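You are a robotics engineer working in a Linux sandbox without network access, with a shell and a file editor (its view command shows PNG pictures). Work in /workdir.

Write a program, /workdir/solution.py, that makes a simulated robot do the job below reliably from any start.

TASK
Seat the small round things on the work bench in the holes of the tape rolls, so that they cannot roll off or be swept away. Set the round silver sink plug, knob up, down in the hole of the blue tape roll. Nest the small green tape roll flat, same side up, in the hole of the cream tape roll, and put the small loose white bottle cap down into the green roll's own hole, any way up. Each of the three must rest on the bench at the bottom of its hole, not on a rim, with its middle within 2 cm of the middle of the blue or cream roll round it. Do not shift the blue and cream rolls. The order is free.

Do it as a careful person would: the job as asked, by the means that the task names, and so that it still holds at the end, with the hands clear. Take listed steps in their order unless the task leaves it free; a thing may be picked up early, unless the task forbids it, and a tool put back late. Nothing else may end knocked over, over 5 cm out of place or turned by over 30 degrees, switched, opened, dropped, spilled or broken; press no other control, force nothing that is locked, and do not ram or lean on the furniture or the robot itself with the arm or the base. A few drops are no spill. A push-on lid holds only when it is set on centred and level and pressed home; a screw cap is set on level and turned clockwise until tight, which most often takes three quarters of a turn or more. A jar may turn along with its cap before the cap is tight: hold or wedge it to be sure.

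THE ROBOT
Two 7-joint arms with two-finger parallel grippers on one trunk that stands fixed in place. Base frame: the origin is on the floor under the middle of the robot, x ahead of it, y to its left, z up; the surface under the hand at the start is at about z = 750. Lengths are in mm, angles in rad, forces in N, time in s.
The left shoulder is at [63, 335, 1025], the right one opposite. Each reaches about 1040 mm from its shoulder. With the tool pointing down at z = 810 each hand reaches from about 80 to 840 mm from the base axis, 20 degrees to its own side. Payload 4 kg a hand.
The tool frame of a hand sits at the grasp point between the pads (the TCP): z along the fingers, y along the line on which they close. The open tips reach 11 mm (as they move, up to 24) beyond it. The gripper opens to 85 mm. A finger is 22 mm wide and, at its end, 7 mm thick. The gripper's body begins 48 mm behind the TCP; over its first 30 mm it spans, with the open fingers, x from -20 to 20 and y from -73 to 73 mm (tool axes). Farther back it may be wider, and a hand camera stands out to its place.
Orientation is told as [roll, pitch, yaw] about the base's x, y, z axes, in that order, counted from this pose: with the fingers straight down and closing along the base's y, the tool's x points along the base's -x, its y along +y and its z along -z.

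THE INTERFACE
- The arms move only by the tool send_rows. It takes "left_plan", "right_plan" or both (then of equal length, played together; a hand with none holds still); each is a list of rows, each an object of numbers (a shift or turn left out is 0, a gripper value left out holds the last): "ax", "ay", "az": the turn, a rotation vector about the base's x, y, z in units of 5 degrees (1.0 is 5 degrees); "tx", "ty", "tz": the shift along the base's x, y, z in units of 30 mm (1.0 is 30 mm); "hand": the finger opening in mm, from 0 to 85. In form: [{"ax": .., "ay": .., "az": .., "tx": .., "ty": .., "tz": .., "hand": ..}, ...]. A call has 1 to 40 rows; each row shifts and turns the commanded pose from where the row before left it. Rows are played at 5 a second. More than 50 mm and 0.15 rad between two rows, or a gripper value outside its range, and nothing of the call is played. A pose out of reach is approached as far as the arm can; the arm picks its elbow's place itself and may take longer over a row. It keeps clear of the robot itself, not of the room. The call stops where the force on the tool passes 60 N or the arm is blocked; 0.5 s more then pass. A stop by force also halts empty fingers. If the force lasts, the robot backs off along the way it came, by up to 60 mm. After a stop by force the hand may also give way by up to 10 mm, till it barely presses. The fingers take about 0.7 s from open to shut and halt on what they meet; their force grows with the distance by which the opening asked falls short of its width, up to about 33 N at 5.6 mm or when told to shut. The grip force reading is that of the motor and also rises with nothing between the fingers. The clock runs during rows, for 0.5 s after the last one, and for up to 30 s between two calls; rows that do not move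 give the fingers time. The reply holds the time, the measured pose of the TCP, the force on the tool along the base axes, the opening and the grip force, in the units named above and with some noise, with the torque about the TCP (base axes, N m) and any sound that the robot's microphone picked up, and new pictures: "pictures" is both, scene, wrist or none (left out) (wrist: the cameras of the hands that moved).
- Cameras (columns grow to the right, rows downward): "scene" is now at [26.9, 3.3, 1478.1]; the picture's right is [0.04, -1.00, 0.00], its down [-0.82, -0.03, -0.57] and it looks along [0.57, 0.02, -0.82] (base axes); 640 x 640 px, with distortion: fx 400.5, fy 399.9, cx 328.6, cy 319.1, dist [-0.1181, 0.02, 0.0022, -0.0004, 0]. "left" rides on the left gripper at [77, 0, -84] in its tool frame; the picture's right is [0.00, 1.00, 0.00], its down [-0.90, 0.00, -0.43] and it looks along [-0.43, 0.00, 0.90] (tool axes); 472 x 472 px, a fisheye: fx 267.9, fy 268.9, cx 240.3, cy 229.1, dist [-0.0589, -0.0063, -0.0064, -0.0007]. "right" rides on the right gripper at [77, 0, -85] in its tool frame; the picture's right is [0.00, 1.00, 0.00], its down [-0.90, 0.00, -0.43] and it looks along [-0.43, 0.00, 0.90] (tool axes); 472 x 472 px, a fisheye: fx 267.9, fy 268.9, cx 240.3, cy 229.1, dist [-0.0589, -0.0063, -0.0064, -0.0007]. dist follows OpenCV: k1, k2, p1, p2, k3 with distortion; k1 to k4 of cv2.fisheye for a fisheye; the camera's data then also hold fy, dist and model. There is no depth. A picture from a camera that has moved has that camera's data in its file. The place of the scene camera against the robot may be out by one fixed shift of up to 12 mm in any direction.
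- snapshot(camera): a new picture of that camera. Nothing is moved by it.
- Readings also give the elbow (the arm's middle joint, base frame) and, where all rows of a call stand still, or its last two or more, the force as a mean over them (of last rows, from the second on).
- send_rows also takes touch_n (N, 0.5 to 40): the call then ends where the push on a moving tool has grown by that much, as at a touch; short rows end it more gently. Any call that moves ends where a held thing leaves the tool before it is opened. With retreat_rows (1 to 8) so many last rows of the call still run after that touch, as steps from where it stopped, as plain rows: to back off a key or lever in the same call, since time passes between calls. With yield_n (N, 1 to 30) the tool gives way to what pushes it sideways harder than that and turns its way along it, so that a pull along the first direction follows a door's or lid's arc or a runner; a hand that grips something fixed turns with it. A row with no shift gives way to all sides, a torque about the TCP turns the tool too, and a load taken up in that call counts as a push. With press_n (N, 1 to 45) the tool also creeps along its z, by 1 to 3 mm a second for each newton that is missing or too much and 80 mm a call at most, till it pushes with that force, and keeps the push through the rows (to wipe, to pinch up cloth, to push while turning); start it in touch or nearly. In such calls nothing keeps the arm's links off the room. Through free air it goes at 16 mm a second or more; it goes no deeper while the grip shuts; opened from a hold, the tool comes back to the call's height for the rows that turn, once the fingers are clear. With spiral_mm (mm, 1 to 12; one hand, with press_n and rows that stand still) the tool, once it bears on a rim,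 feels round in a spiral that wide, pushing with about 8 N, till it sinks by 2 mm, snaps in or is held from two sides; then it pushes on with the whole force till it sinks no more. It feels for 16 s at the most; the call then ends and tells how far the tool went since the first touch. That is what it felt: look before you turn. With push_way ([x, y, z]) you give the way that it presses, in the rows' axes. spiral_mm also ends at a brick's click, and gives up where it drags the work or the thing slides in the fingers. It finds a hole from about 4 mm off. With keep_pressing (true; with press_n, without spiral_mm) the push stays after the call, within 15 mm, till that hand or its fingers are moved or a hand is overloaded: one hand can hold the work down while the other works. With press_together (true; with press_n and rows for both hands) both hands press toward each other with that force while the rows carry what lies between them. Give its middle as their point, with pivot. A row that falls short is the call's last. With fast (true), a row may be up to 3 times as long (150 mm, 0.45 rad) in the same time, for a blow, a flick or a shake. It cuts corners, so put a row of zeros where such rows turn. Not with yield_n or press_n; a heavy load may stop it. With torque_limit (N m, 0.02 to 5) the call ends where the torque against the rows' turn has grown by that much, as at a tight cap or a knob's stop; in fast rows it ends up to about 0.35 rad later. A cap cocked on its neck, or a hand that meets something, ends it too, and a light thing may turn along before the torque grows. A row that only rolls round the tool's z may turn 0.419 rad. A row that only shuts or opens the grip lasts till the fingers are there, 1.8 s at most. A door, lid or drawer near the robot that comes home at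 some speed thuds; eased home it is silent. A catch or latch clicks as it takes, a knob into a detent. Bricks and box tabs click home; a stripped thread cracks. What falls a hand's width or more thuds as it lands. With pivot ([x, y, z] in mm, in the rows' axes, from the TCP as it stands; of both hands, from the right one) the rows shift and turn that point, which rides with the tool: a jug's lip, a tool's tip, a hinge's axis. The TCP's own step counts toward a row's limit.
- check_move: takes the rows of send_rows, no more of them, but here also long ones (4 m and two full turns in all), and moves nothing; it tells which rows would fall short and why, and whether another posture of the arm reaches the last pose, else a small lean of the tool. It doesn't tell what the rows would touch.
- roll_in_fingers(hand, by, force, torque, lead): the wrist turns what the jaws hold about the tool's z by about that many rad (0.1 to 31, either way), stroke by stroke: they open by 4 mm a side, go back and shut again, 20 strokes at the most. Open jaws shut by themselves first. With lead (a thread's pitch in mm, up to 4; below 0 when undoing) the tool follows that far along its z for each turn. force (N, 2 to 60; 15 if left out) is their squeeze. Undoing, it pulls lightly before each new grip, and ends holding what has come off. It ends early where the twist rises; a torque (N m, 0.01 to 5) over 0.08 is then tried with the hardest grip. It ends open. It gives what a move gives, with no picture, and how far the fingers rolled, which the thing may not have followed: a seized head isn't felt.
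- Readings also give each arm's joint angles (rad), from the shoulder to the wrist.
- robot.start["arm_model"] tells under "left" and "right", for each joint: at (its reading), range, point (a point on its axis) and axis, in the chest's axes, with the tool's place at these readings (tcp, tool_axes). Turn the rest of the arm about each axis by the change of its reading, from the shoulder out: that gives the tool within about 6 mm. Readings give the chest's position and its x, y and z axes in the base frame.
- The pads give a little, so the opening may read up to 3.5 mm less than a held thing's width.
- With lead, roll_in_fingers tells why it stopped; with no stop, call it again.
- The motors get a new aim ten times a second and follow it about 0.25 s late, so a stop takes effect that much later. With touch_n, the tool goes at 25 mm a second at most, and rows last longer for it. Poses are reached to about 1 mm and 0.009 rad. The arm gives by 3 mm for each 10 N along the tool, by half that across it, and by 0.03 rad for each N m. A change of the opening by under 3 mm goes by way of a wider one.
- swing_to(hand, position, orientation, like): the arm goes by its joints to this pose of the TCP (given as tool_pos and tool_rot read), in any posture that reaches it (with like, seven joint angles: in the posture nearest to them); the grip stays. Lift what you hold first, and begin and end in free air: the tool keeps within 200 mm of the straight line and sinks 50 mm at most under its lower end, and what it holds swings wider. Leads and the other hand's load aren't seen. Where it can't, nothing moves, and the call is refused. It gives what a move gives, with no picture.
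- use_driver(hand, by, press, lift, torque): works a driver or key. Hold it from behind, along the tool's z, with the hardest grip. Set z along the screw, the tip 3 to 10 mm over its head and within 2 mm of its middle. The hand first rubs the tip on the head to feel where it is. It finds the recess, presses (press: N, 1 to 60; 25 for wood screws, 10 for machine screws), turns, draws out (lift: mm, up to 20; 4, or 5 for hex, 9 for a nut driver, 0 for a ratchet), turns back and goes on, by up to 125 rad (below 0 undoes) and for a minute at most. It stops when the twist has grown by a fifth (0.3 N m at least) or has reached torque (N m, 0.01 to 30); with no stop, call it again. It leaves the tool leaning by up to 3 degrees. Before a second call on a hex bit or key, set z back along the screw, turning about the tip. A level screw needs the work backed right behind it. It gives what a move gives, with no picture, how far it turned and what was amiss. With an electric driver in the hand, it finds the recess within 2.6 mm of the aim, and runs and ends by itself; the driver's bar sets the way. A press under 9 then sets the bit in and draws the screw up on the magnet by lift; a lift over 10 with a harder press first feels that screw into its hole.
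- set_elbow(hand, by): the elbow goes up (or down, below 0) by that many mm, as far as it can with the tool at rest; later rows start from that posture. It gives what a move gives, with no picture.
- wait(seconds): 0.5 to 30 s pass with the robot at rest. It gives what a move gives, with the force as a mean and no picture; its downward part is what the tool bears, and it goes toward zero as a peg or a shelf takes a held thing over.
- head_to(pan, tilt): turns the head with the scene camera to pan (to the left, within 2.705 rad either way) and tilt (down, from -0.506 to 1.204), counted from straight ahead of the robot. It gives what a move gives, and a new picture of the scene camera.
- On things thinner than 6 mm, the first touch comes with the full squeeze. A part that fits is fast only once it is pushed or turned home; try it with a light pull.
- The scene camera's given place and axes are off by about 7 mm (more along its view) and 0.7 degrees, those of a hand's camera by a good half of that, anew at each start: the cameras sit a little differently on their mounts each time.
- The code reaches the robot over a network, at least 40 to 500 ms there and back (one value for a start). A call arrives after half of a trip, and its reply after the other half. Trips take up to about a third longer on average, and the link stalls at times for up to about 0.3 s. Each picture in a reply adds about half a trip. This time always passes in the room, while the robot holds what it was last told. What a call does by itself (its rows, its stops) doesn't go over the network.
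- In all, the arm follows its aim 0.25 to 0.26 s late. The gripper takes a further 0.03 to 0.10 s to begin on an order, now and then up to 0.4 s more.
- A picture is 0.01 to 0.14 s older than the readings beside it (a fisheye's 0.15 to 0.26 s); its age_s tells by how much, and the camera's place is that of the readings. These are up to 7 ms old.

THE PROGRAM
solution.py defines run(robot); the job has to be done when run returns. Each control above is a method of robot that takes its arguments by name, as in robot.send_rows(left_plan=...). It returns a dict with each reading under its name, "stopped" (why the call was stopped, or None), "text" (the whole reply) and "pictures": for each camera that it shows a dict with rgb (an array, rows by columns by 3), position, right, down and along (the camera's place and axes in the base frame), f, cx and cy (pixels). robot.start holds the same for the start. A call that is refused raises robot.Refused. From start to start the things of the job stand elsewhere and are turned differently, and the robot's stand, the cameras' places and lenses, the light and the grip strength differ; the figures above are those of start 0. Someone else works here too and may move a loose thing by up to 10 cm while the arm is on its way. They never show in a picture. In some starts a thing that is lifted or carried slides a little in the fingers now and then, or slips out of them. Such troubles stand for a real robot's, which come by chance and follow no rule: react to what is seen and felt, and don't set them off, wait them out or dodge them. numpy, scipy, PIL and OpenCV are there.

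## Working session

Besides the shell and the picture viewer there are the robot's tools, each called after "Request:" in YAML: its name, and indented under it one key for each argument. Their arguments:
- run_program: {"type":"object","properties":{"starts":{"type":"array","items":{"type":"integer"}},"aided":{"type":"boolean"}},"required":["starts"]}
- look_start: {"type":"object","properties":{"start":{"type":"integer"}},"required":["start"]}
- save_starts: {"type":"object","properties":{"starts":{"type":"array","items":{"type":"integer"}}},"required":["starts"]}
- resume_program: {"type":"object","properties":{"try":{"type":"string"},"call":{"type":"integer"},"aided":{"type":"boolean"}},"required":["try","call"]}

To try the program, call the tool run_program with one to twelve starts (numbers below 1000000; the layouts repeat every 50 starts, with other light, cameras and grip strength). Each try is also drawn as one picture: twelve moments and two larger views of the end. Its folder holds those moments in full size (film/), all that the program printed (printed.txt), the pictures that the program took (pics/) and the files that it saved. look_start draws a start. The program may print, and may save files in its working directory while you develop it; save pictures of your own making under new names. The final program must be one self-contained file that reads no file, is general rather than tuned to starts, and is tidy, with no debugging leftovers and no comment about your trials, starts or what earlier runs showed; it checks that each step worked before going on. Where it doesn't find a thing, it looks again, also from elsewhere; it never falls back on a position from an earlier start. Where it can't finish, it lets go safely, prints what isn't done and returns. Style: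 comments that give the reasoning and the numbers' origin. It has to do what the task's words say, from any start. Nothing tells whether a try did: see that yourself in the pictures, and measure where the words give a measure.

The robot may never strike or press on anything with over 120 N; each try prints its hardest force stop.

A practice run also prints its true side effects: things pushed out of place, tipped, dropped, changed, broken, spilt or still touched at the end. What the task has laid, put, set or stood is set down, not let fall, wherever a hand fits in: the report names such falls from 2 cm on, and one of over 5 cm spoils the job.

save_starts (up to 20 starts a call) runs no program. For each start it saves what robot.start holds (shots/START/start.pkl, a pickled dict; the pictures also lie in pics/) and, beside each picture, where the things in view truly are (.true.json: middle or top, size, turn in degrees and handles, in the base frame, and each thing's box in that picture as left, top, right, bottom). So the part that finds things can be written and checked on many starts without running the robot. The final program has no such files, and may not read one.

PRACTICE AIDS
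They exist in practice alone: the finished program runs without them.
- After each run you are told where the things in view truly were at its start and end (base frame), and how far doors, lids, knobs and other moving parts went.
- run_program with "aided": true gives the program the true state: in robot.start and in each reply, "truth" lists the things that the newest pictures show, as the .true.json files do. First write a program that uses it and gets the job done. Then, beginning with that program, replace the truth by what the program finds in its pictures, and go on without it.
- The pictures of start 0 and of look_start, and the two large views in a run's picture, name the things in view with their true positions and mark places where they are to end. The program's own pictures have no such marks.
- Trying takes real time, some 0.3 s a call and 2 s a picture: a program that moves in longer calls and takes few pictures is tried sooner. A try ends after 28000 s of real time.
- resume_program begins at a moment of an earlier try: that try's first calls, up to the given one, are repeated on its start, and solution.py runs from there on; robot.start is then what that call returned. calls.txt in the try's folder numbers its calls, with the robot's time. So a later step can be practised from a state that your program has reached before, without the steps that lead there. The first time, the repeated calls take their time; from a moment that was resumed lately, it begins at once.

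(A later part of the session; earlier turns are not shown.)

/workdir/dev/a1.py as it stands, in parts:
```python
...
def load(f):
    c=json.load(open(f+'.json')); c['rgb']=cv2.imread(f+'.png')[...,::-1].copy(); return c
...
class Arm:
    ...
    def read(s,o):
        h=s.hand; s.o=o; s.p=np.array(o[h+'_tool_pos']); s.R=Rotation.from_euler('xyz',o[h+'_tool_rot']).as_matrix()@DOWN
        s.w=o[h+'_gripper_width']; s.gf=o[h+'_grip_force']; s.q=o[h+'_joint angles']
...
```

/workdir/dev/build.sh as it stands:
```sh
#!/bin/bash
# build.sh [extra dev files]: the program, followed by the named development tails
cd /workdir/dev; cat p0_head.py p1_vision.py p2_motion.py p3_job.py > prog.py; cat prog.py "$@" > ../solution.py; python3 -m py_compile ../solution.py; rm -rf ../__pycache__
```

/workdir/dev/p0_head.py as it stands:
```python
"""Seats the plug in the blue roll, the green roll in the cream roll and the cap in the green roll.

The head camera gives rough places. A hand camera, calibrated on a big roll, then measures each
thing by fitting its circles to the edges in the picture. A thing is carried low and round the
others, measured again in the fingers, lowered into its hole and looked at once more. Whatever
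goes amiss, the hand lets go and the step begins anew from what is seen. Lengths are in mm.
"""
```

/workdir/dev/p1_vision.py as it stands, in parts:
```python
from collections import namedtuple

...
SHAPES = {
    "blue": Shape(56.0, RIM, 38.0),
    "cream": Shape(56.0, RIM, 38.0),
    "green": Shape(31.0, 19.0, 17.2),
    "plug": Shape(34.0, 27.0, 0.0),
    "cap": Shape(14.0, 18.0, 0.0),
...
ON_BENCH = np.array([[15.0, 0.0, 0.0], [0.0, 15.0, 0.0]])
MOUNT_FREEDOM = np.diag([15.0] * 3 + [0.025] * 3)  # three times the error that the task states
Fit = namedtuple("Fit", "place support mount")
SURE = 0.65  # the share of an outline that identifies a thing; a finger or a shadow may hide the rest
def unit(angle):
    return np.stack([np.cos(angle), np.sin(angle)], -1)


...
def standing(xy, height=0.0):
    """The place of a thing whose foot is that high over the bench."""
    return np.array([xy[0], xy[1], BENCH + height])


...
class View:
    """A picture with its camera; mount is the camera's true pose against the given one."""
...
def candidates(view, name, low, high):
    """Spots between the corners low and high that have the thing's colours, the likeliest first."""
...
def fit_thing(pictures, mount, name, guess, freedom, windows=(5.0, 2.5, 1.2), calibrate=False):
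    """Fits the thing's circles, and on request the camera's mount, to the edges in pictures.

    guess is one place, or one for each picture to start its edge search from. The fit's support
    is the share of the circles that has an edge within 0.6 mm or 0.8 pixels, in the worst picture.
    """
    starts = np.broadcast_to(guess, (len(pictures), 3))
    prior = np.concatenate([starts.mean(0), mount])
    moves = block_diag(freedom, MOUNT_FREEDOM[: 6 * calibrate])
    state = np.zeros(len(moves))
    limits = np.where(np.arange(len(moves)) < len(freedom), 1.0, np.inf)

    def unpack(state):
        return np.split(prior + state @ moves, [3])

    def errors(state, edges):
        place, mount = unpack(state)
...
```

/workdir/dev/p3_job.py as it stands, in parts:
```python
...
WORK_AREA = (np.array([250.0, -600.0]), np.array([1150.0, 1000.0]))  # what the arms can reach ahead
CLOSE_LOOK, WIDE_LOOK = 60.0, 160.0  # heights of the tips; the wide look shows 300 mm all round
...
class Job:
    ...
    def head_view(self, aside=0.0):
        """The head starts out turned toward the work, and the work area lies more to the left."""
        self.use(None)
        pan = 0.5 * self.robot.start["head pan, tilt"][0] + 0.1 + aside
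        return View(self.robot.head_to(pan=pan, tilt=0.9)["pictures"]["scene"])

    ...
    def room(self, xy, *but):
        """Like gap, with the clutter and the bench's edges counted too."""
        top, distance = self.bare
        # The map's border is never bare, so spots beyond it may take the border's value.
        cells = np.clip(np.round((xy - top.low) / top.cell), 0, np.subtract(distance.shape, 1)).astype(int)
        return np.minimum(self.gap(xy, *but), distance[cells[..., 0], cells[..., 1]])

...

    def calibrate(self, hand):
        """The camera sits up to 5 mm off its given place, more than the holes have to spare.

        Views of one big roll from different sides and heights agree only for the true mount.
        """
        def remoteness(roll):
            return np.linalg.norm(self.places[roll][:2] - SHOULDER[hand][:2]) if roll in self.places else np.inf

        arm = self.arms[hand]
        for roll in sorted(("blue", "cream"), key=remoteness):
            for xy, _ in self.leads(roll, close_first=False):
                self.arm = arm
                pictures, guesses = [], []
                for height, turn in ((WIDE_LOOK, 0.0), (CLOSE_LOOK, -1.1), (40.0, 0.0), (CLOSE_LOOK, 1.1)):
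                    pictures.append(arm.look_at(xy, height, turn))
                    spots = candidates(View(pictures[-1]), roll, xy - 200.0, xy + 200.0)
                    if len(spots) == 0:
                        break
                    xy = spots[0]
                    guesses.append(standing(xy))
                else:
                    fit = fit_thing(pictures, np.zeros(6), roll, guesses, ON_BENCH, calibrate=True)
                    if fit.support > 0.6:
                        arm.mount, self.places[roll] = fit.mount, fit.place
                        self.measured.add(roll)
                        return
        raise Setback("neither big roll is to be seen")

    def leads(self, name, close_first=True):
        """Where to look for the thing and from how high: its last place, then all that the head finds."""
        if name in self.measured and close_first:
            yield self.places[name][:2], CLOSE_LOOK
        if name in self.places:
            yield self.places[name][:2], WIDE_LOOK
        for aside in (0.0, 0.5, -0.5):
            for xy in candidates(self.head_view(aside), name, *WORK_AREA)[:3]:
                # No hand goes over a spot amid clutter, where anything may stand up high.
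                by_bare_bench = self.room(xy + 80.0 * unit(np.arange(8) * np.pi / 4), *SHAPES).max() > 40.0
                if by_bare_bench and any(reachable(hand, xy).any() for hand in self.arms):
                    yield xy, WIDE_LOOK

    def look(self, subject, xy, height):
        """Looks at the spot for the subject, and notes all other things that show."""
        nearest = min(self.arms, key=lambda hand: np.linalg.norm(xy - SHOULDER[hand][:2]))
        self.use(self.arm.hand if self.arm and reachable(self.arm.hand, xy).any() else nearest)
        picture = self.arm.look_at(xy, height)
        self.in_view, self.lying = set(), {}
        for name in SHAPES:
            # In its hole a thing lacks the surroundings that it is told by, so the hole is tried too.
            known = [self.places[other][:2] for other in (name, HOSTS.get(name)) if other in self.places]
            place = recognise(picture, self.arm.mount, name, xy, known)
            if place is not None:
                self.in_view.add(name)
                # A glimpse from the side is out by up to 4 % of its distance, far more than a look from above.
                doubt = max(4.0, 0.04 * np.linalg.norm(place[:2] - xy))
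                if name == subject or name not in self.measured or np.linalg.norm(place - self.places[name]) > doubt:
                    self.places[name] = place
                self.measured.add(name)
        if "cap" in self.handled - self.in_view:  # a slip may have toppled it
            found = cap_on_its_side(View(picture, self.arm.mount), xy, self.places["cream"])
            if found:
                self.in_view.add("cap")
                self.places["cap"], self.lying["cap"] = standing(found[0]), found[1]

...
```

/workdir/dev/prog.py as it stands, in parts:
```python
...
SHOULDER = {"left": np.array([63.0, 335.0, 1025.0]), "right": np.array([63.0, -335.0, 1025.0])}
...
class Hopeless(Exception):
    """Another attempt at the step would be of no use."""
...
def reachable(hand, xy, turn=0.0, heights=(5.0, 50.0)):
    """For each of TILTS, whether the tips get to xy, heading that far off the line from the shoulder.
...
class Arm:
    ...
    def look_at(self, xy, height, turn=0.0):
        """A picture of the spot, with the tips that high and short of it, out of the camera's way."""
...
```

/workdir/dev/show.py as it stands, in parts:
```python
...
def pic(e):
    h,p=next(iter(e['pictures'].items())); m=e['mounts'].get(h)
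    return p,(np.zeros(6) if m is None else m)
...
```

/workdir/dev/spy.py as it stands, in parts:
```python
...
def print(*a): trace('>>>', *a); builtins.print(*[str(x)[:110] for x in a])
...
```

```bash
cd /workdir/dev && python3 - <<'E'
s=open('p1_vision.py').read()
s=s.replace('''MOUNT_FREEDOM = np.diag([15.0] * 3 + [0.025] * 3)  # three times the error that the task states
''','''# A camera's mount is its shift and turn against the given pose; the scale of these is three times
# the error that the task states. The turn about its own axis is left out: that does not show in
# the middle of the picture, where the work is.
MOUNT_SCALE = np.diag([15.0] * 3 + [0.025] * 3)[:5]
''')
s=s.replace("MOUNT_FREEDOM[: 6 * calibrate]","MOUNT_SCALE if calibrate else MOUNT_SCALE[:0]")
open('p1_vision.py','w').write(s)
s=open('p3_job.py').read()
a=s.index("    def calibrate(self, hand):"); b=s.index("    def look(self, subject")
s=s[:a]+'''    def calibrate(self, hand):
        """The camera sits several mm off its given place, more than the holes have to spare."""
        rolls = ("blue", "cream")
        known = sorted(((roll, self.places[roll][:2]) for roll in rolls if roll in self.places),
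                       key=lambda lead: np.linalg.norm(lead[1] - SHOULDER[hand][:2]))
        for roll, xy in chain(known, ((roll, xy) for roll in rolls for xy in self.sightings(roll, [hand]))):
            self.arm = self.arms[hand]
            fit = self.views_agree(roll, xy)
            if fit:
                self.arm.mount, self.places[roll] = fit.mount, fit.place
                self.measured.add(roll)
                return
        raise Hopeless("neither big roll is to be seen")

    def views_agree(self, roll, xy):
        """Views of a roll from different sides and heights agree only for the camera's true mount."""
        pictures, guesses = [], []
        for height, turn in ((WIDE_LOOK, 0.0), (CLOSE_LOOK, -1.1), (40.0, 0.0), (CLOSE_LOOK, 1.1)):
            pictures.append(self.arm.look_at(xy, height, turn))
            # A camera 18 mm off along its view puts the outer edge 8 mm out: hence the first window.
            fits = [(fit_thing(pictures, np.zeros(6), roll, [*guesses, standing(spot)], ON_BENCH,
                               (8.0, 5.0, 2.5, 1.2), calibrate=True), spot)
                    for spot in candidates(View(pictures[-1]), roll, xy - 200.0, xy + 200.0)]
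            fit, xy = max(fits, key=lambda pair: pair[0].support, default=(None, None))
            if not fit or fit.support < 0.55:
                return None
            guesses.append(standing(xy))
        return fit

    def sightings(self, name, hands):
        """Spots in reach where the head, turned three ways, finds the thing's colours."""
        for aside in (0.0, 0.5, -0.5):
            for xy in candidates(self.head_view(aside), name, *WORK_AREA)[:3]:
                # No hand goes over a spot amid clutter, where anything may stand up high.
                by_bare_bench = self.room(xy + 80.0 * unit(np.arange(8) * np.pi / 4), *SHAPES).max() > 40.0
                if by_bare_bench and any(reachable(hand, xy).any() for hand in hands):
                    yield xy

    def leads(self, name):
        """Where to look for the thing and from how high: its last place, then all that the head finds."""
        if name in self.measured:
            yield self.places[name][:2], CLOSE_LOOK
        if name in self.places:
            yield self.places[name][:2], WIDE_LOOK
        for xy in self.sightings(name, self.arms):
            yield xy, WIDE_LOOK

'''+s[b:]
open('p3_job.py','w').write(s)
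E
./build.sh spy.py; python3 - <<'E'
import sys; sys.path.insert(0,'/workdir/dev')
from show import *
import glob,time
np.set_printoptions(precision=1,suppress=True)
for d in sorted(glob.glob('/workdir/runs/016*')+glob.glob('/workdir/runs/013*')):
    C=[e for e in pickle.load(open(d+'/log.pkl','rb')) if e['tag']=='calibrate'][:4]; P=[pic(e)[0] for e in C]
    xy=min(C[-1]['rolls'],key=lambda r:np.linalg.norm(r-P[2]['position'][:2])); o=[]
    for roll in('blue','cream'):
        it=iter(P); j=Job.__new__(Job); j.arm=type('A',(),{'look_at':lambda s,*a:next(it)})(); t=time.time()
        f=j.views_agree(roll,xy+10); o.append((roll,4-len(list(it)),f and (round(float(f.support),2),(f.place[:2]-xy).round(1).tolist()),round(time.time()-t,1)))
    print(d[14:],o)
E
```

```text
013_start1 [('blue', 4, (0.96, [-0.7, -0.1]), 1.2), ('cream', 4, (0.58, [144.0, 37.9]), 1.6)]
013_start13 [('blue', 4, (1.0, [0.1, 0.6]), 1.0), ('cream', 1, None, 0.2)]
013_start14 [('blue', 4, None, 0.6), ('cream', 4, (1.0, [0.1, -0.3]), 1.1)]
013_start18 [('blue', 1, None, 0.1), ('cream', 4, (1.0, [0.5, -0.0]), 1.8)]
013_start19 [('blue', 4, (0.99, [-0.2, -0.9]), 1.4), ('cream', 1, None, 0.2)]
013_start4 [('blue', 1, None, 0.2), ('cream', 4, (0.9, [-0.3, -0.0]), 1.7)]
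013_start6 [('blue', 1, None, 0.1), ('cream', 4, (0.94, [0.7, -0.0]), 1.5)]
013_start9 [('blue', 2, None, 0.4), ('cream', 4, (0.92, [0.7, 0.2]), 1.2)]
016_start103 [('blue', 4, (0.96, [-0.4, 0.1]), 0.7), ('cream', 1, None, 0.4)]
016_start50 [('blue', 1, None, 0.1), ('cream', 4, (1.0, [0.3, 0.0]), 2.4)]
016_start56 [('blue', 1, None, 0.0), ('cream', 4, (0.97, [-0.7, -0.5]), 2.0)]
016_start57 [('blue', 1, None, 0.1), ('cream', 4, (1.0, [0.4, -0.3]), 2.1)]
016_start63 [('blue', 4, (1.0, [-0.1, -0.2]), 2.2), ('cream', 1, None, 0.3)]
016_start67 [('blue', 1, None, 0.0), ('cream', 4, (1.0, [0.4, -0.0]), 1.9)]
016_start68 [('blue', 1, None, 0.2), ('cream', 4, (1.0, [0.3, -0.5]), 1.2)]
016_start69 [('blue', 4, (1.0, [-0.3, -1.0]), 2.0), ('cream', 1, None, 0.1)]
```

Request:
run_program:
  starts: [56,51,52,54,55,58,59,60,61,62,64,66]
  aided: true

```text
start 56: the program ran to its end; ended at 15 s after 3 calls; force stops 0; side effects: none; picture: runs/017_start56/film.png
truly, at the start (base frame, mm): plug middle [842.0, 1.0, 763.0], turned 45.0 degrees; work bench top [1063.0, -39.0, 750.0], turned -135.0 degrees; insulating tape middle [684.0, 142.0, 759.0], turned -22.0 degrees; yellow oil bottle cap middle [785.0, -92.0, 759.0], turned -135.0 degrees; masking tape middle [486.0, -66.0, 762.0], turned -135.0 degrees; masking tape middle [681.0, -300.0, 762.0], turned -135.0 degrees; grey buffing cloth middle [752.0, -474.0, 759.0]
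truly, at the end (base frame, mm): plug middle [842.0, 1.0, 763.0], turned 45.0 degrees; work bench top [1063.0, -39.0, 750.0], turned -135.0 degrees; insulating tape middle [684.0, 142.0, 759.0], turned -22.0 degrees; yellow oil bottle cap middle [785.0, -92.0, 759.0], turned -135.0 degrees; matt black helmet middle [384.0, -776.0, 764.0], turned -45.0 degrees; yellow glue pack middle [840.0, -547.0, 881.0], turned -133.0 degrees; grey buffing cloth middle [752.0, -474.0, 759.0]
in self.sightings(roll, [hand]))):
                    ^^^^^
NameError: name 'chain' is not defined

start 51: the program ran to its end; ended at 12 s after 3 calls; force stops 0; side effects: none; picture: runs/017_start51/film.png
truly, at the start (base frame, mm): plug middle [824.0, 317.0, 763.0], turned 129.0 degrees; work bench top [1027.0, 67.0, 750.0], turned -135.0 degrees; insulating tape middle [747.0, 118.0, 759.0], turned 155.0 degrees; yellow oil bottle cap middle [750.0, 14.0, 759.0], turned -135.0 degrees; masking tape middle [575.0, -29.0, 762.0], turned -135.0 degrees; masking tape middle [431.0, -67.0, 762.0], turned -135.0 degrees; grey buffing cloth middle [717.0, -368.0, 759.0]; yellow polishing cloth middle [836.0, -223.0, 754.0]; orange applicator sponge middle [863.0, -144.0, 762.0]; yellow glue pack middle [805.0, -441.0, 881.0], turned -133.0 degrees; paper cup middle [910.0, -100.0, 778.0], turned -135.0 degrees
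truly, at the end (base frame, mm): plug middle [824.0, 317.0, 763.0], turned 129.0 degrees; work bench top [1027.0, 67.0, 750.0], turned -135.0 degrees; insulating tape middle [747.0, 118.0, 759.0], turned 155.0 degrees; yellow oil bottle cap middle [750.0, 14.0, 759.0], turned -135.0 degrees; matt black helmet middle [349.0, -670.0, 764.0], turned -45.0 degrees; white glaze bottle cap middle [816.0, -523.0, 883.0], turned -135.0 degrees; yellow glue pack middle [805.0, -441.0, 881.0], turned -133.0 degrees; yellow oil bottle middle [789.0, -496.0, 821.0], turned -135.0 degrees; grey buffing cloth middle [717.0, -368.0, 759.0]; matt black helmet visor middle [278.0, -740.0, 734.0], turned to -0.0 degrees (shut 0.0, open 75.0); brown compound tub lid middle [839.0, -467.0, 860.0], turned -135.0 degrees
truly, parts that move: matt black helmet visor turns from 0 (shut) to 75 (open) degrees: -0 at the start, -0 to -0 on the way, -0 at the end
in self.sightings(roll, [hand]))):
                    ^^^^^
NameError: name 'chain' is not defined

start 52: the program ran to its end; ended at 15 s after 3 calls; force stops 0; side effects: none; picture: runs/017_start52/film.png
truly, at the start (base frame, mm): plug middle [924.0, 196.0, 763.0], turned -17.0 degrees; work bench top [1063.0, 32.0, 750.0], turned -135.0 degrees; insulating tape middle [772.0, 112.0, 759.0], turned -64.0 degrees; yellow oil bottle cap middle [785.0, -21.0, 759.0], turned -135.0 degrees; masking tape middle [595.0, -191.0, 762.0], turned -135.0 degrees; masking tape middle [501.0, -95.0, 762.0], turned -135.0 degrees; grey buffing cloth middle [752.0, -404.0, 759.0]; yellow polishing cloth middle [871.0, -259.0, 754.0]; orange applicator sponge middle [898.0, -179.0, 762.0]; yellow glue pack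 middle [840.0, -476.0, 881.0], turned -133.0 degrees
truly, at the end (base frame, mm): plug middle [924.0, 196.0, 763.0], turned -17.0 degrees; work bench top [1063.0, 32.0, 750.0], turned -135.0 degrees; insulating tape middle [772.0, 112.0, 759.0], turned -64.0 degrees; yellow oil bottle cap middle [785.0, -21.0, 759.0], turned -135.0 degrees; matt black helmet middle [384.0, -705.0, 764.0], turned -45.0 degrees; yellow glue pack middle [840.0, -476.0, 881.0], turned -133.0 degrees; white glaze bottle cap middle [851.0, -558.0, 883.0], turned -135.0 degrees
in self.sightings(roll, [hand]))):
                    ^^^^^
NameError: name 'chain' is not defined

start 54: the program ran to its end; ended at 15 s after 3 calls; force stops 0; side effects: none; picture: runs/017_start54/film.png
truly, at the start (base frame, mm): plug middle [793.0, 207.0, 763.0], turned -153.0 degrees; work bench top [992.0, 32.0, 750.0], turned -135.0 degrees; insulating tape middle [885.0, 262.0, 759.0], turned 152.0 degrees; yellow oil bottle cap middle [714.0, -21.0, 759.0], turned -135.0 degrees; masking tape middle [573.0, -147.0, 762.0], turned -135.0 degrees; masking tape middle [444.0, 33.0, 762.0], turned -135.0 degrees; grey buffing cloth middle [682.0, -404.0, 759.0]; yellow glue pack middle [770.0, -476.0, 881.0], turned -133.0 degrees; yellow polishing cloth middle [801.0, -259.0, 754.0]; orange applicator sponge middle [827.0, -179.0, 762.0]; brown compound tub lid middle [803.0, -502.0, 860.0], turned -135.0 degrees; paper cup middle [875.0, -135.0, 778.0], turned -135.0 degrees
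truly, at the end (base frame, mm): plug middle [793.0, 207.0, 763.0], turned -153.0 degrees; work bench top [992.0, 32.0, 750.0], turned -135.0 degrees; insulating tape middle [885.0, 262.0, 759.0], turned 152.0 degrees; yellow oil bottle cap middle [714.0, -21.0, 759.0], turned -135.0 degrees; matt black helmet middle [313.0, -705.0, 764.0], turned -45.0 degrees; yellow glue pack middle [770.0, -476.0, 881.0], turned -133.0 degrees; white glaze bottle cap middle [780.0, -558.0, 883.0], turned -135.0 degrees; yellow oil bottle middle [754.0, -531.0, 821.0], turned -135.0 degrees; grey buffing cloth middle [682.0, -404.0, 759.0]; brown compound tub lid middle [803.0, -502.0, 860.0], turned -135.0 degrees; white glaze bottle middle [781.0, -557.0, 821.0], turned -135.0 degrees; paper towel middle [843.0, -513.0, 865.0]
in self.sightings(roll, [hand]))):
                    ^^^^^
NameError: name 'chain' is not defined

start 55: the program ran to its end; ended at 15 s after 3 calls; force stops 0; side effects: none; picture: runs/017_start55/film.png
truly, at the start (base frame, mm): plug middle [960.0, 114.0, 763.0], turned -55.0 degrees; work bench top [1063.0, 32.0, 750.0], turned -135.0 degrees; insulating tape middle [735.0, 91.0, 759.0], turned -151.0 degrees; yellow oil bottle cap middle [785.0, -21.0, 759.0], turned -135.0 degrees; masking tape middle [668.0, -234.0, 762.0], turned -135.0 degrees; masking tape middle [491.0, -85.0, 762.0], turned -135.0 degrees; grey buffing cloth middle [752.0, -404.0, 759.0]; yellow glue pack middle [840.0, -476.0, 881.0], turned -133.0 degrees; yellow polishing cloth middle [871.0, -259.0, 754.0]; yellow oil bottle middle [824.0, -531.0, 821.0], turned -135.0 degrees; brown compound tub lid middle [874.0, -502.0, 860.0],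 turned -135.0 degrees; orange applicator sponge middle [898.0, -179.0, 762.0]; white glaze bottle cap middle [851.0, -558.0, 883.0], turned -135.0 degrees; cork sanding block middle [890.0, -437.0, 772.0], turned -132.0 degrees; brown compound tub middle [875.0, -501.0, 808.0], turned -135.0 degrees; white glaze bottle middle [852.0, -557.0, 821.0], turned -135.0 degrees
truly, at the end (base frame, mm): plug middle [960.0, 114.0, 763.0], turned -55.0 degrees; work bench top [1063.0, 32.0, 750.0], turned -135.0 degrees; insulating tape middle [735.0, 91.0, 759.0], turned -151.0 degrees; yellow oil bottle cap middle [785.0, -21.0, 759.0], turned -135.0 degrees; matt black helmet middle [384.0, -705.0, 764.0], turned -45.0 degrees; yellow glue pack middle [840.0, -476.0, 881.0], turned -133.0 degrees; white glaze bottle cap middle [851.0, -558.0, 883.0], turned -135.0 degrees
in self.sightings(roll, [hand]))):
                    ^^^^^
NameError: name 'chain' is not defined

start 58: the program ran to its end; ended at 17 s after 3 calls; force stops 0; side effects: none; picture: runs/017_start58/film.png
truly, at the start (base frame, mm): plug middle [768.0, 178.0, 763.0], turned -122.0 degrees; work bench top [1027.0, 67.0, 750.0], turned -135.0 degrees; insulating tape middle [737.0, 277.0, 759.0], turned 51.0 degrees; yellow oil bottle cap middle [750.0, 14.0, 759.0], turned -135.0 degrees; masking tape middle [605.0, 37.0, 762.0], turned -135.0 degrees; masking tape middle [595.0, -190.0, 762.0], turned -135.0 degrees
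truly, at the end (base frame, mm): plug middle [768.0, 178.0, 763.0], turned -122.0 degrees; work bench top [1027.0, 67.0, 750.0], turned -135.0 degrees; insulating tape middle [737.0, 277.0, 759.0], turned 51.0 degrees; yellow oil bottle cap middle [750.0, 14.0, 759.0], turned -135.0 degrees; matt black helmet middle [349.0, -670.0, 764.0], turned -45.0 degrees; white glaze bottle cap middle [816.0, -523.0, 883.0], turned -135.0 degrees; yellow glue pack middle [805.0, -441.0, 881.0], turned -133.0 degrees; yellow oil bottle middle [789.0, -496.0, 821.0], turned -135.0 degrees; matt black helmet visor middle [278.0, -740.0, 734.0], turned to -0.0 degrees (shut 0.0, open 75.0); grey buffing cloth middle [717.0, -368.0, 759.0]; brown compound tub lid middle [839.0, -467.0, 860.0], turned -135.0 degrees
truly, parts that move: matt black helmet visor turns from 0 (shut) to 75 (open) degrees: -0 at the start, -0 to -0 on the way, -0 at the end
in self.sightings(roll, [hand]))):
                    ^^^^^
NameError: name 'chain' is not defined

start 59: the program ran to its end; ended at 16 s after 3 calls; force stops 0; side effects: none; picture: runs/017_start59/film.png
truly, at the start (base frame, mm): plug middle [734.0, 149.0, 763.0], turned 98.0 degrees; work bench top [992.0, 32.0, 750.0], turned -135.0 degrees; insulating tape middle [600.0, 172.0, 759.0], turned 8.0 degrees; yellow oil bottle cap middle [714.0, -21.0, 759.0], turned -135.0 degrees; masking tape middle [417.0, -76.0, 762.0], turned -135.0 degrees; masking tape middle [508.0, 74.0, 762.0], turned -135.0 degrees; grey buffing cloth middle [682.0, -404.0, 759.0]; yellow glue pack middle [770.0, -476.0, 881.0], turned -133.0 degrees; yellow polishing cloth middle [801.0, -259.0, 754.0]; orange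 applicator sponge middle [827.0, -179.0, 762.0]; paper cup middle [875.0, -135.0, 778.0], turned -135.0 degrees
truly, at the end (base frame, mm): plug middle [734.0, 149.0, 763.0], turned 98.0 degrees; work bench top [992.0, 32.0, 750.0], turned -135.0 degrees; insulating tape middle [600.0, 172.0, 759.0], turned 8.0 degrees; yellow oil bottle cap middle [714.0, -21.0, 759.0], turned -135.0 degrees; matt black helmet middle [313.0, -705.0, 764.0], turned -45.0 degrees; yellow glue pack middle [770.0, -476.0, 881.0], turned -133.0 degrees; white glaze bottle cap middle [780.0, -558.0, 883.0], turned -135.0 degrees; yellow oil bottle middle [754.0, -531.0, 821.0], turned -135.0 degrees; grey buffing cloth middle [682.0, -404.0, 759.0]; brown compound tub lid middle [803.0, -502.0, 860.0], turned -135.0 degrees; white glaze bottle middle [781.0, -557.0, 821.0], turned -135.0 degrees; paper towel middle [843.0, -513.0, 865.0]
in self.sightings(roll, [hand]))):
                    ^^^^^
NameError: name 'chain' is not defined

start 60: the program ran to its end; ended at 11 s after 3 calls; force stops 0; side effects: none; picture: runs/017_start60/film.png
truly, at the start (base frame, mm): plug middle [923.0, 152.0, 763.0], turned 27.0 degrees; work bench top [1063.0, 32.0, 750.0], turned -135.0 degrees; insulating tape middle [841.0, 386.0, 759.0], turned 48.0 degrees; yellow oil bottle cap middle [785.0, -21.0, 759.0], turned -135.0 degrees; masking tape middle [622.0, -141.0, 762.0], turned -135.0 degrees; masking tape middle [779.0, 198.0, 762.0], turned -135.0 degrees
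truly, at the end (base frame, mm): plug middle [923.0, 152.0, 763.0], turned 27.0 degrees; work bench top [1063.0, 32.0, 750.0], turned -135.0 degrees; insulating tape middle [841.0, 386.0, 759.0], turned 48.0 degrees; yellow oil bottle cap middle [785.0, -21.0, 759.0], turned -135.0 degrees; matt black helmet middle [384.0, -705.0, 764.0], turned -45.0 degrees; yellow glue pack middle [840.0, -476.0, 881.0], turned -133.0 degrees; white glaze bottle cap middle [851.0, -558.0, 883.0], turned -135.0 degrees
in self.sightings(roll, [hand]))):
                    ^^^^^
NameError: name 'chain' is not defined

start 61: the program ran to its end; ended at 15 s after 3 calls; force stops 0; side effects: none; picture: runs/017_start61/film.png
truly, at the start (base frame, mm): plug middle [991.0, -15.0, 763.0], turned -154.0 degrees; work bench top [1027.0, -3.0, 750.0], turned -135.0 degrees; insulating tape middle [898.0, 211.0, 759.0], turned 94.0 degrees; yellow oil bottle cap middle [750.0, -56.0, 759.0], turned -135.0 degrees; masking tape middle [602.0, -249.0, 762.0], turned -135.0 degrees; masking tape middle [669.0, 132.0, 762.0], turned -135.0 degrees; grey buffing cloth middle [717.0, -439.0, 759.0]; yellow polishing cloth middle [836.0, -294.0, 754.0]; orange applicator sponge middle [863.0, -215.0, 762.0]; paper cup middle [910.0, -170.0, 778.0], turned -135.0 degrees; yellow glue pack middle [805.0, -511.0, 881.0], turned -133.0 degrees
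truly, at the end (base frame, mm): plug middle [991.0, -15.0, 763.0], turned -154.0 degrees; work bench top [1027.0, -3.0, 750.0], turned -135.0 degrees; insulating tape middle [898.0, 211.0, 759.0], turned 94.0 degrees; yellow oil bottle cap middle [750.0, -56.0, 759.0], turned -135.0 degrees; matt black helmet middle [349.0, -740.0, 764.0], turned -45.0 degrees; yellow glue pack middle [805.0, -511.0, 881.0], turned -133.0 degrees; white glaze bottle cap middle [816.0, -594.0, 883.0], turned -135.0 degrees; grey buffing cloth middle [717.0, -439.0, 759.0]; yellow oil bottle middle [789.0, -566.0, 821.0], turned -135.0 degrees; masking tape middle [602.0, -249.0, 762.0], turned -135.0 degrees; brown compound tub lid middle [839.0, -538.0, 860.0], turned -135.0 degrees
in self.sightings(roll, [hand]))):
                    ^^^^^
NameError: name 'chain' is not defined

start 62: the program ran to its end; ended at 15 s after 3 calls; force stops 0; side effects: none; picture: runs/017_start62/film.png
truly, at the start (base frame, mm): plug middle [964.0, 84.0, 763.0], turned -7.0 degrees; work bench top [1027.0, -3.0, 750.0], turned -135.0 degrees; insulating tape middle [743.0, 36.0, 759.0], turned 58.0 degrees; yellow oil bottle cap middle [750.0, -56.0, 759.0], turned -135.0 degrees; masking tape middle [479.0, -136.0, 762.0], turned -135.0 degrees; masking tape middle [612.0, -32.0, 762.0], turned -135.0 degrees; grey buffing cloth middle [717.0, -439.0, 759.0]; yellow glue pack middle [805.0, -511.0, 881.0], turned -133.0 degrees; yellow polishing cloth middle [836.0, -294.0, 754.0]
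truly, at the end (base frame, mm): plug middle [964.0, 84.0, 763.0], turned -7.0 degrees; work bench top [1027.0, -3.0, 750.0], turned -135.0 degrees; insulating tape middle [743.0, 36.0, 759.0], turned 58.0 degrees; yellow oil bottle cap middle [750.0, -56.0, 759.0], turned -135.0 degrees; matt black helmet middle [349.0, -740.0, 764.0], turned -45.0 degrees; yellow glue pack middle [805.0, -511.0, 881.0], turned -133.0 degrees; white glaze bottle cap middle [816.0, -594.0, 883.0], turned -135.0 degrees; grey buffing cloth middle [717.0, -439.0, 759.0]; yellow oil bottle middle [789.0, -566.0, 821.0], turned -135.0 degrees; brown compound tub lid middle [839.0, -538.0, 860.0], turned -135.0 degrees
in self.sightings(roll, [hand]))):
                    ^^^^^
NameError: name 'chain' is not defined

start 64: the program ran to its end; ended at 15 s after 3 calls; force stops 0; side effects: none; picture: runs/017_start64/film.png
truly, at the start (base frame, mm): plug middle [779.0, -40.0, 763.0], turned 108.0 degrees; work bench top [1027.0, -74.0, 750.0], turned -135.0 degrees; insulating tape middle [837.0, 205.0, 759.0], turned 12.0 degrees; yellow oil bottle cap middle [750.0, -127.0, 759.0], turned -135.0 degrees; masking tape middle [533.0, -155.0, 762.0], turned -135.0 degrees; masking tape middle [623.0, 14.0, 762.0], turned -135.0 degrees; orange applicator sponge middle [863.0, -286.0, 762.0]; yellow polishing cloth middle [836.0, -365.0, 754.0]; grey buffing cloth middle [717.0, -510.0, 759.0]; paper cup middle [910.0, -241.0, 778.0], turned -135.0 degrees
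truly, at the end (base frame, mm): plug middle [779.0, -40.0, 763.0], turned 108.0 degrees; work bench top [1027.0, -74.0, 750.0], turned -135.0 degrees; insulating tape middle [837.0, 205.0, 759.0], turned 12.0 degrees; yellow oil bottle cap middle [750.0, -127.0, 759.0], turned -135.0 degrees; yellow glue pack middle [805.0, -582.0, 881.0], turned -133.0 degrees; grey buffing cloth middle [717.0, -510.0, 759.0]; matt black helmet middle [349.0, -811.0, 764.0], turned -45.0 degrees; white glaze bottle cap middle [816.0, -664.0, 883.0], turned -135.0 degrees; yellow oil bottle middle [789.0, -637.0, 821.0], turned -135.0 degrees
in self.sightings(roll, [hand]))):
                    ^^^^^
NameError: name 'chain' is not defined

start 66: the program ran to its end; ended at 16 s after 3 calls; force stops 0; side effects: none; picture: runs/017_start66/film.png
truly, at the start (base frame, mm): plug middle [915.0, 37.0, 763.0], turned -80.0 degrees; work bench top [992.0, 32.0, 750.0], turned -135.0 degrees; insulating tape middle [886.0, 183.0, 759.0], turned 131.0 degrees; yellow oil bottle cap middle [714.0, -21.0, 759.0], turned -135.0 degrees; masking tape middle [567.0, -219.0, 762.0], turned -135.0 degrees; masking tape middle [473.0, 67.0, 762.0], turned -135.0 degrees; grey buffing cloth middle [682.0, -404.0, 759.0]; yellow glue pack middle [770.0, -476.0, 881.0], turned -133.0 degrees; yellow polishing cloth middle [801.0, -259.0, 754.0]; orange applicator sponge middle [827.0, -179.0, 762.0]
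truly, at the end (base frame, mm): plug middle [915.0, 37.0, 763.0], turned -80.0 degrees; work bench top [992.0, 32.0, 750.0], turned -135.0 degrees; insulating tape middle [886.0, 183.0, 759.0], turned 131.0 degrees; yellow oil bottle cap middle [714.0, -21.0, 759.0], turned -135.0 degrees; matt black helmet middle [313.0, -705.0, 764.0], turned -45.0 degrees; yellow glue pack middle [770.0, -476.0, 881.0], turned -133.0 degrees; white glaze bottle cap middle [780.0, -558.0, 883.0], turned -135.0 degrees; yellow oil bottle middle [754.0, -531.0, 821.0], turned -135.0 degrees; grey buffing cloth middle [682.0, -404.0, 759.0]; brown compound tub lid middle [803.0, -502.0, 860.0], turned -135.0 degrees; white glaze bottle middle [781.0, -557.0, 821.0], turned -135.0 degrees; paper towel middle [843.0, -513.0, 865.0]
in self.sightings(roll, [hand]))):
                    ^^^^^
NameError: name 'chain' is not defined
```

```bash
cd /workdir/dev && sed -i 's/^from collections import namedtuple$/from collections import namedtuple\nfrom itertools import chain/' p1_vision.py && cat > lint.py <<'E'
import ast,collections,builtins
src=open('/workdir/dev/prog.py').read(); t=ast.parse(src)
load=collections.Counter(); store=set(); names=set(); selfattr=set()
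for n in ast.walk(t):
    if isinstance(n,ast.Name): ((load.update([n.id]),names.add(n.id)) if isinstance(n.ctx,ast.Load) else store.add(n.id))
    elif isinstance(n,ast.Attribute):
        (load.update([n.attr]) if isinstance(n.ctx,ast.Load) else store.add(n.attr))
        if isinstance(n.value,ast.Name) and n.value.id in('self','arm','job','top','view'): selfattr.add(n.attr)
    elif isinstance(n,(ast.FunctionDef,ast.ClassDef)): store.add(n.name)
    elif isinstance(n,ast.arg): store.add(n.arg)
    elif isinstance(n,ast.alias): store.add(n.asname or n.name)
    elif isinstance(n,ast.ExceptHandler): store.add(n.name)
L=src.split('\n')
print('unused',[s for s in store if not load[s] and s not in('_','__init__','run',None)],'undefined',[n for n in names|selfattr if n not in store and not hasattr(builtins,n)],len(L),'lines; long',[i+1 for i,l in enumerate(L) if len(l)>120])
E
echo 'python3 lint.py' >> build.sh; ./build.sh spy.py
```

```text
unused [] undefined [] 950 lines; long []
```

Request:
run_program:
  starts: [56]
  aided: true

```text
start 56: the program ran to its end; ended at 147 s after 65 calls; force stops 0; side effects: none; picture: runs/018_start56/film.png
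truly, at the start (base frame, mm): plug middle [842.0, 1.0, 763.0], turned 45.0 degrees; work bench top [1063.0, -39.0, 750.0], turned -135.0 degrees; insulating tape middle [684.0, 142.0, 759.0], turned -22.0 degrees; yellow oil bottle cap middle [785.0, -92.0, 759.0], turned -135.0 degrees; masking tape middle [486.0, -66.0, 762.0], turned -135.0 degrees; masking tape middle [681.0, -300.0, 762.0], turned -135.0 degrees; grey buffing cloth middle [752.0, -474.0, 759.0]
truly, at the end (base frame, mm): plug middle [681.0, -301.0, 763.0], turned 28.0 degrees; work bench top [1063.0, -39.0, 750.0], turned -135.0 degrees; insulating tape middle [484.0, -66.0, 759.0], turned -25.0 degrees; yellow oil bottle cap middle [484.0, -62.0, 759.0], turned -121.0 degrees; matt black helmet middle [384.0, -776.0, 764.0], turned -45.0 degrees; yellow glue pack middle [840.0, -547.0, 881.0], turned -133.0 degrees; grey buffing cloth middle [752.0, -474.0, 759.0]; masking tape middle [681.0, -300.0, 762.0], turned -135.0 degrees
truly, parts that move: white helmet visor turns from 0 (shut) to 75 (open) degrees: -0 at the start, -0 to -0 on the way, -0 at the end; grey helmet visor turns from 0 (shut) to 75 (open) degrees: -0 at the start, -0 to -0 on the way, -0 at the end
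green roll: stopped in row 13 (right hand): the held thing left the tool; the commanded pose is now the measur
Done: the plug, the green roll and the cap are seen seated.
```

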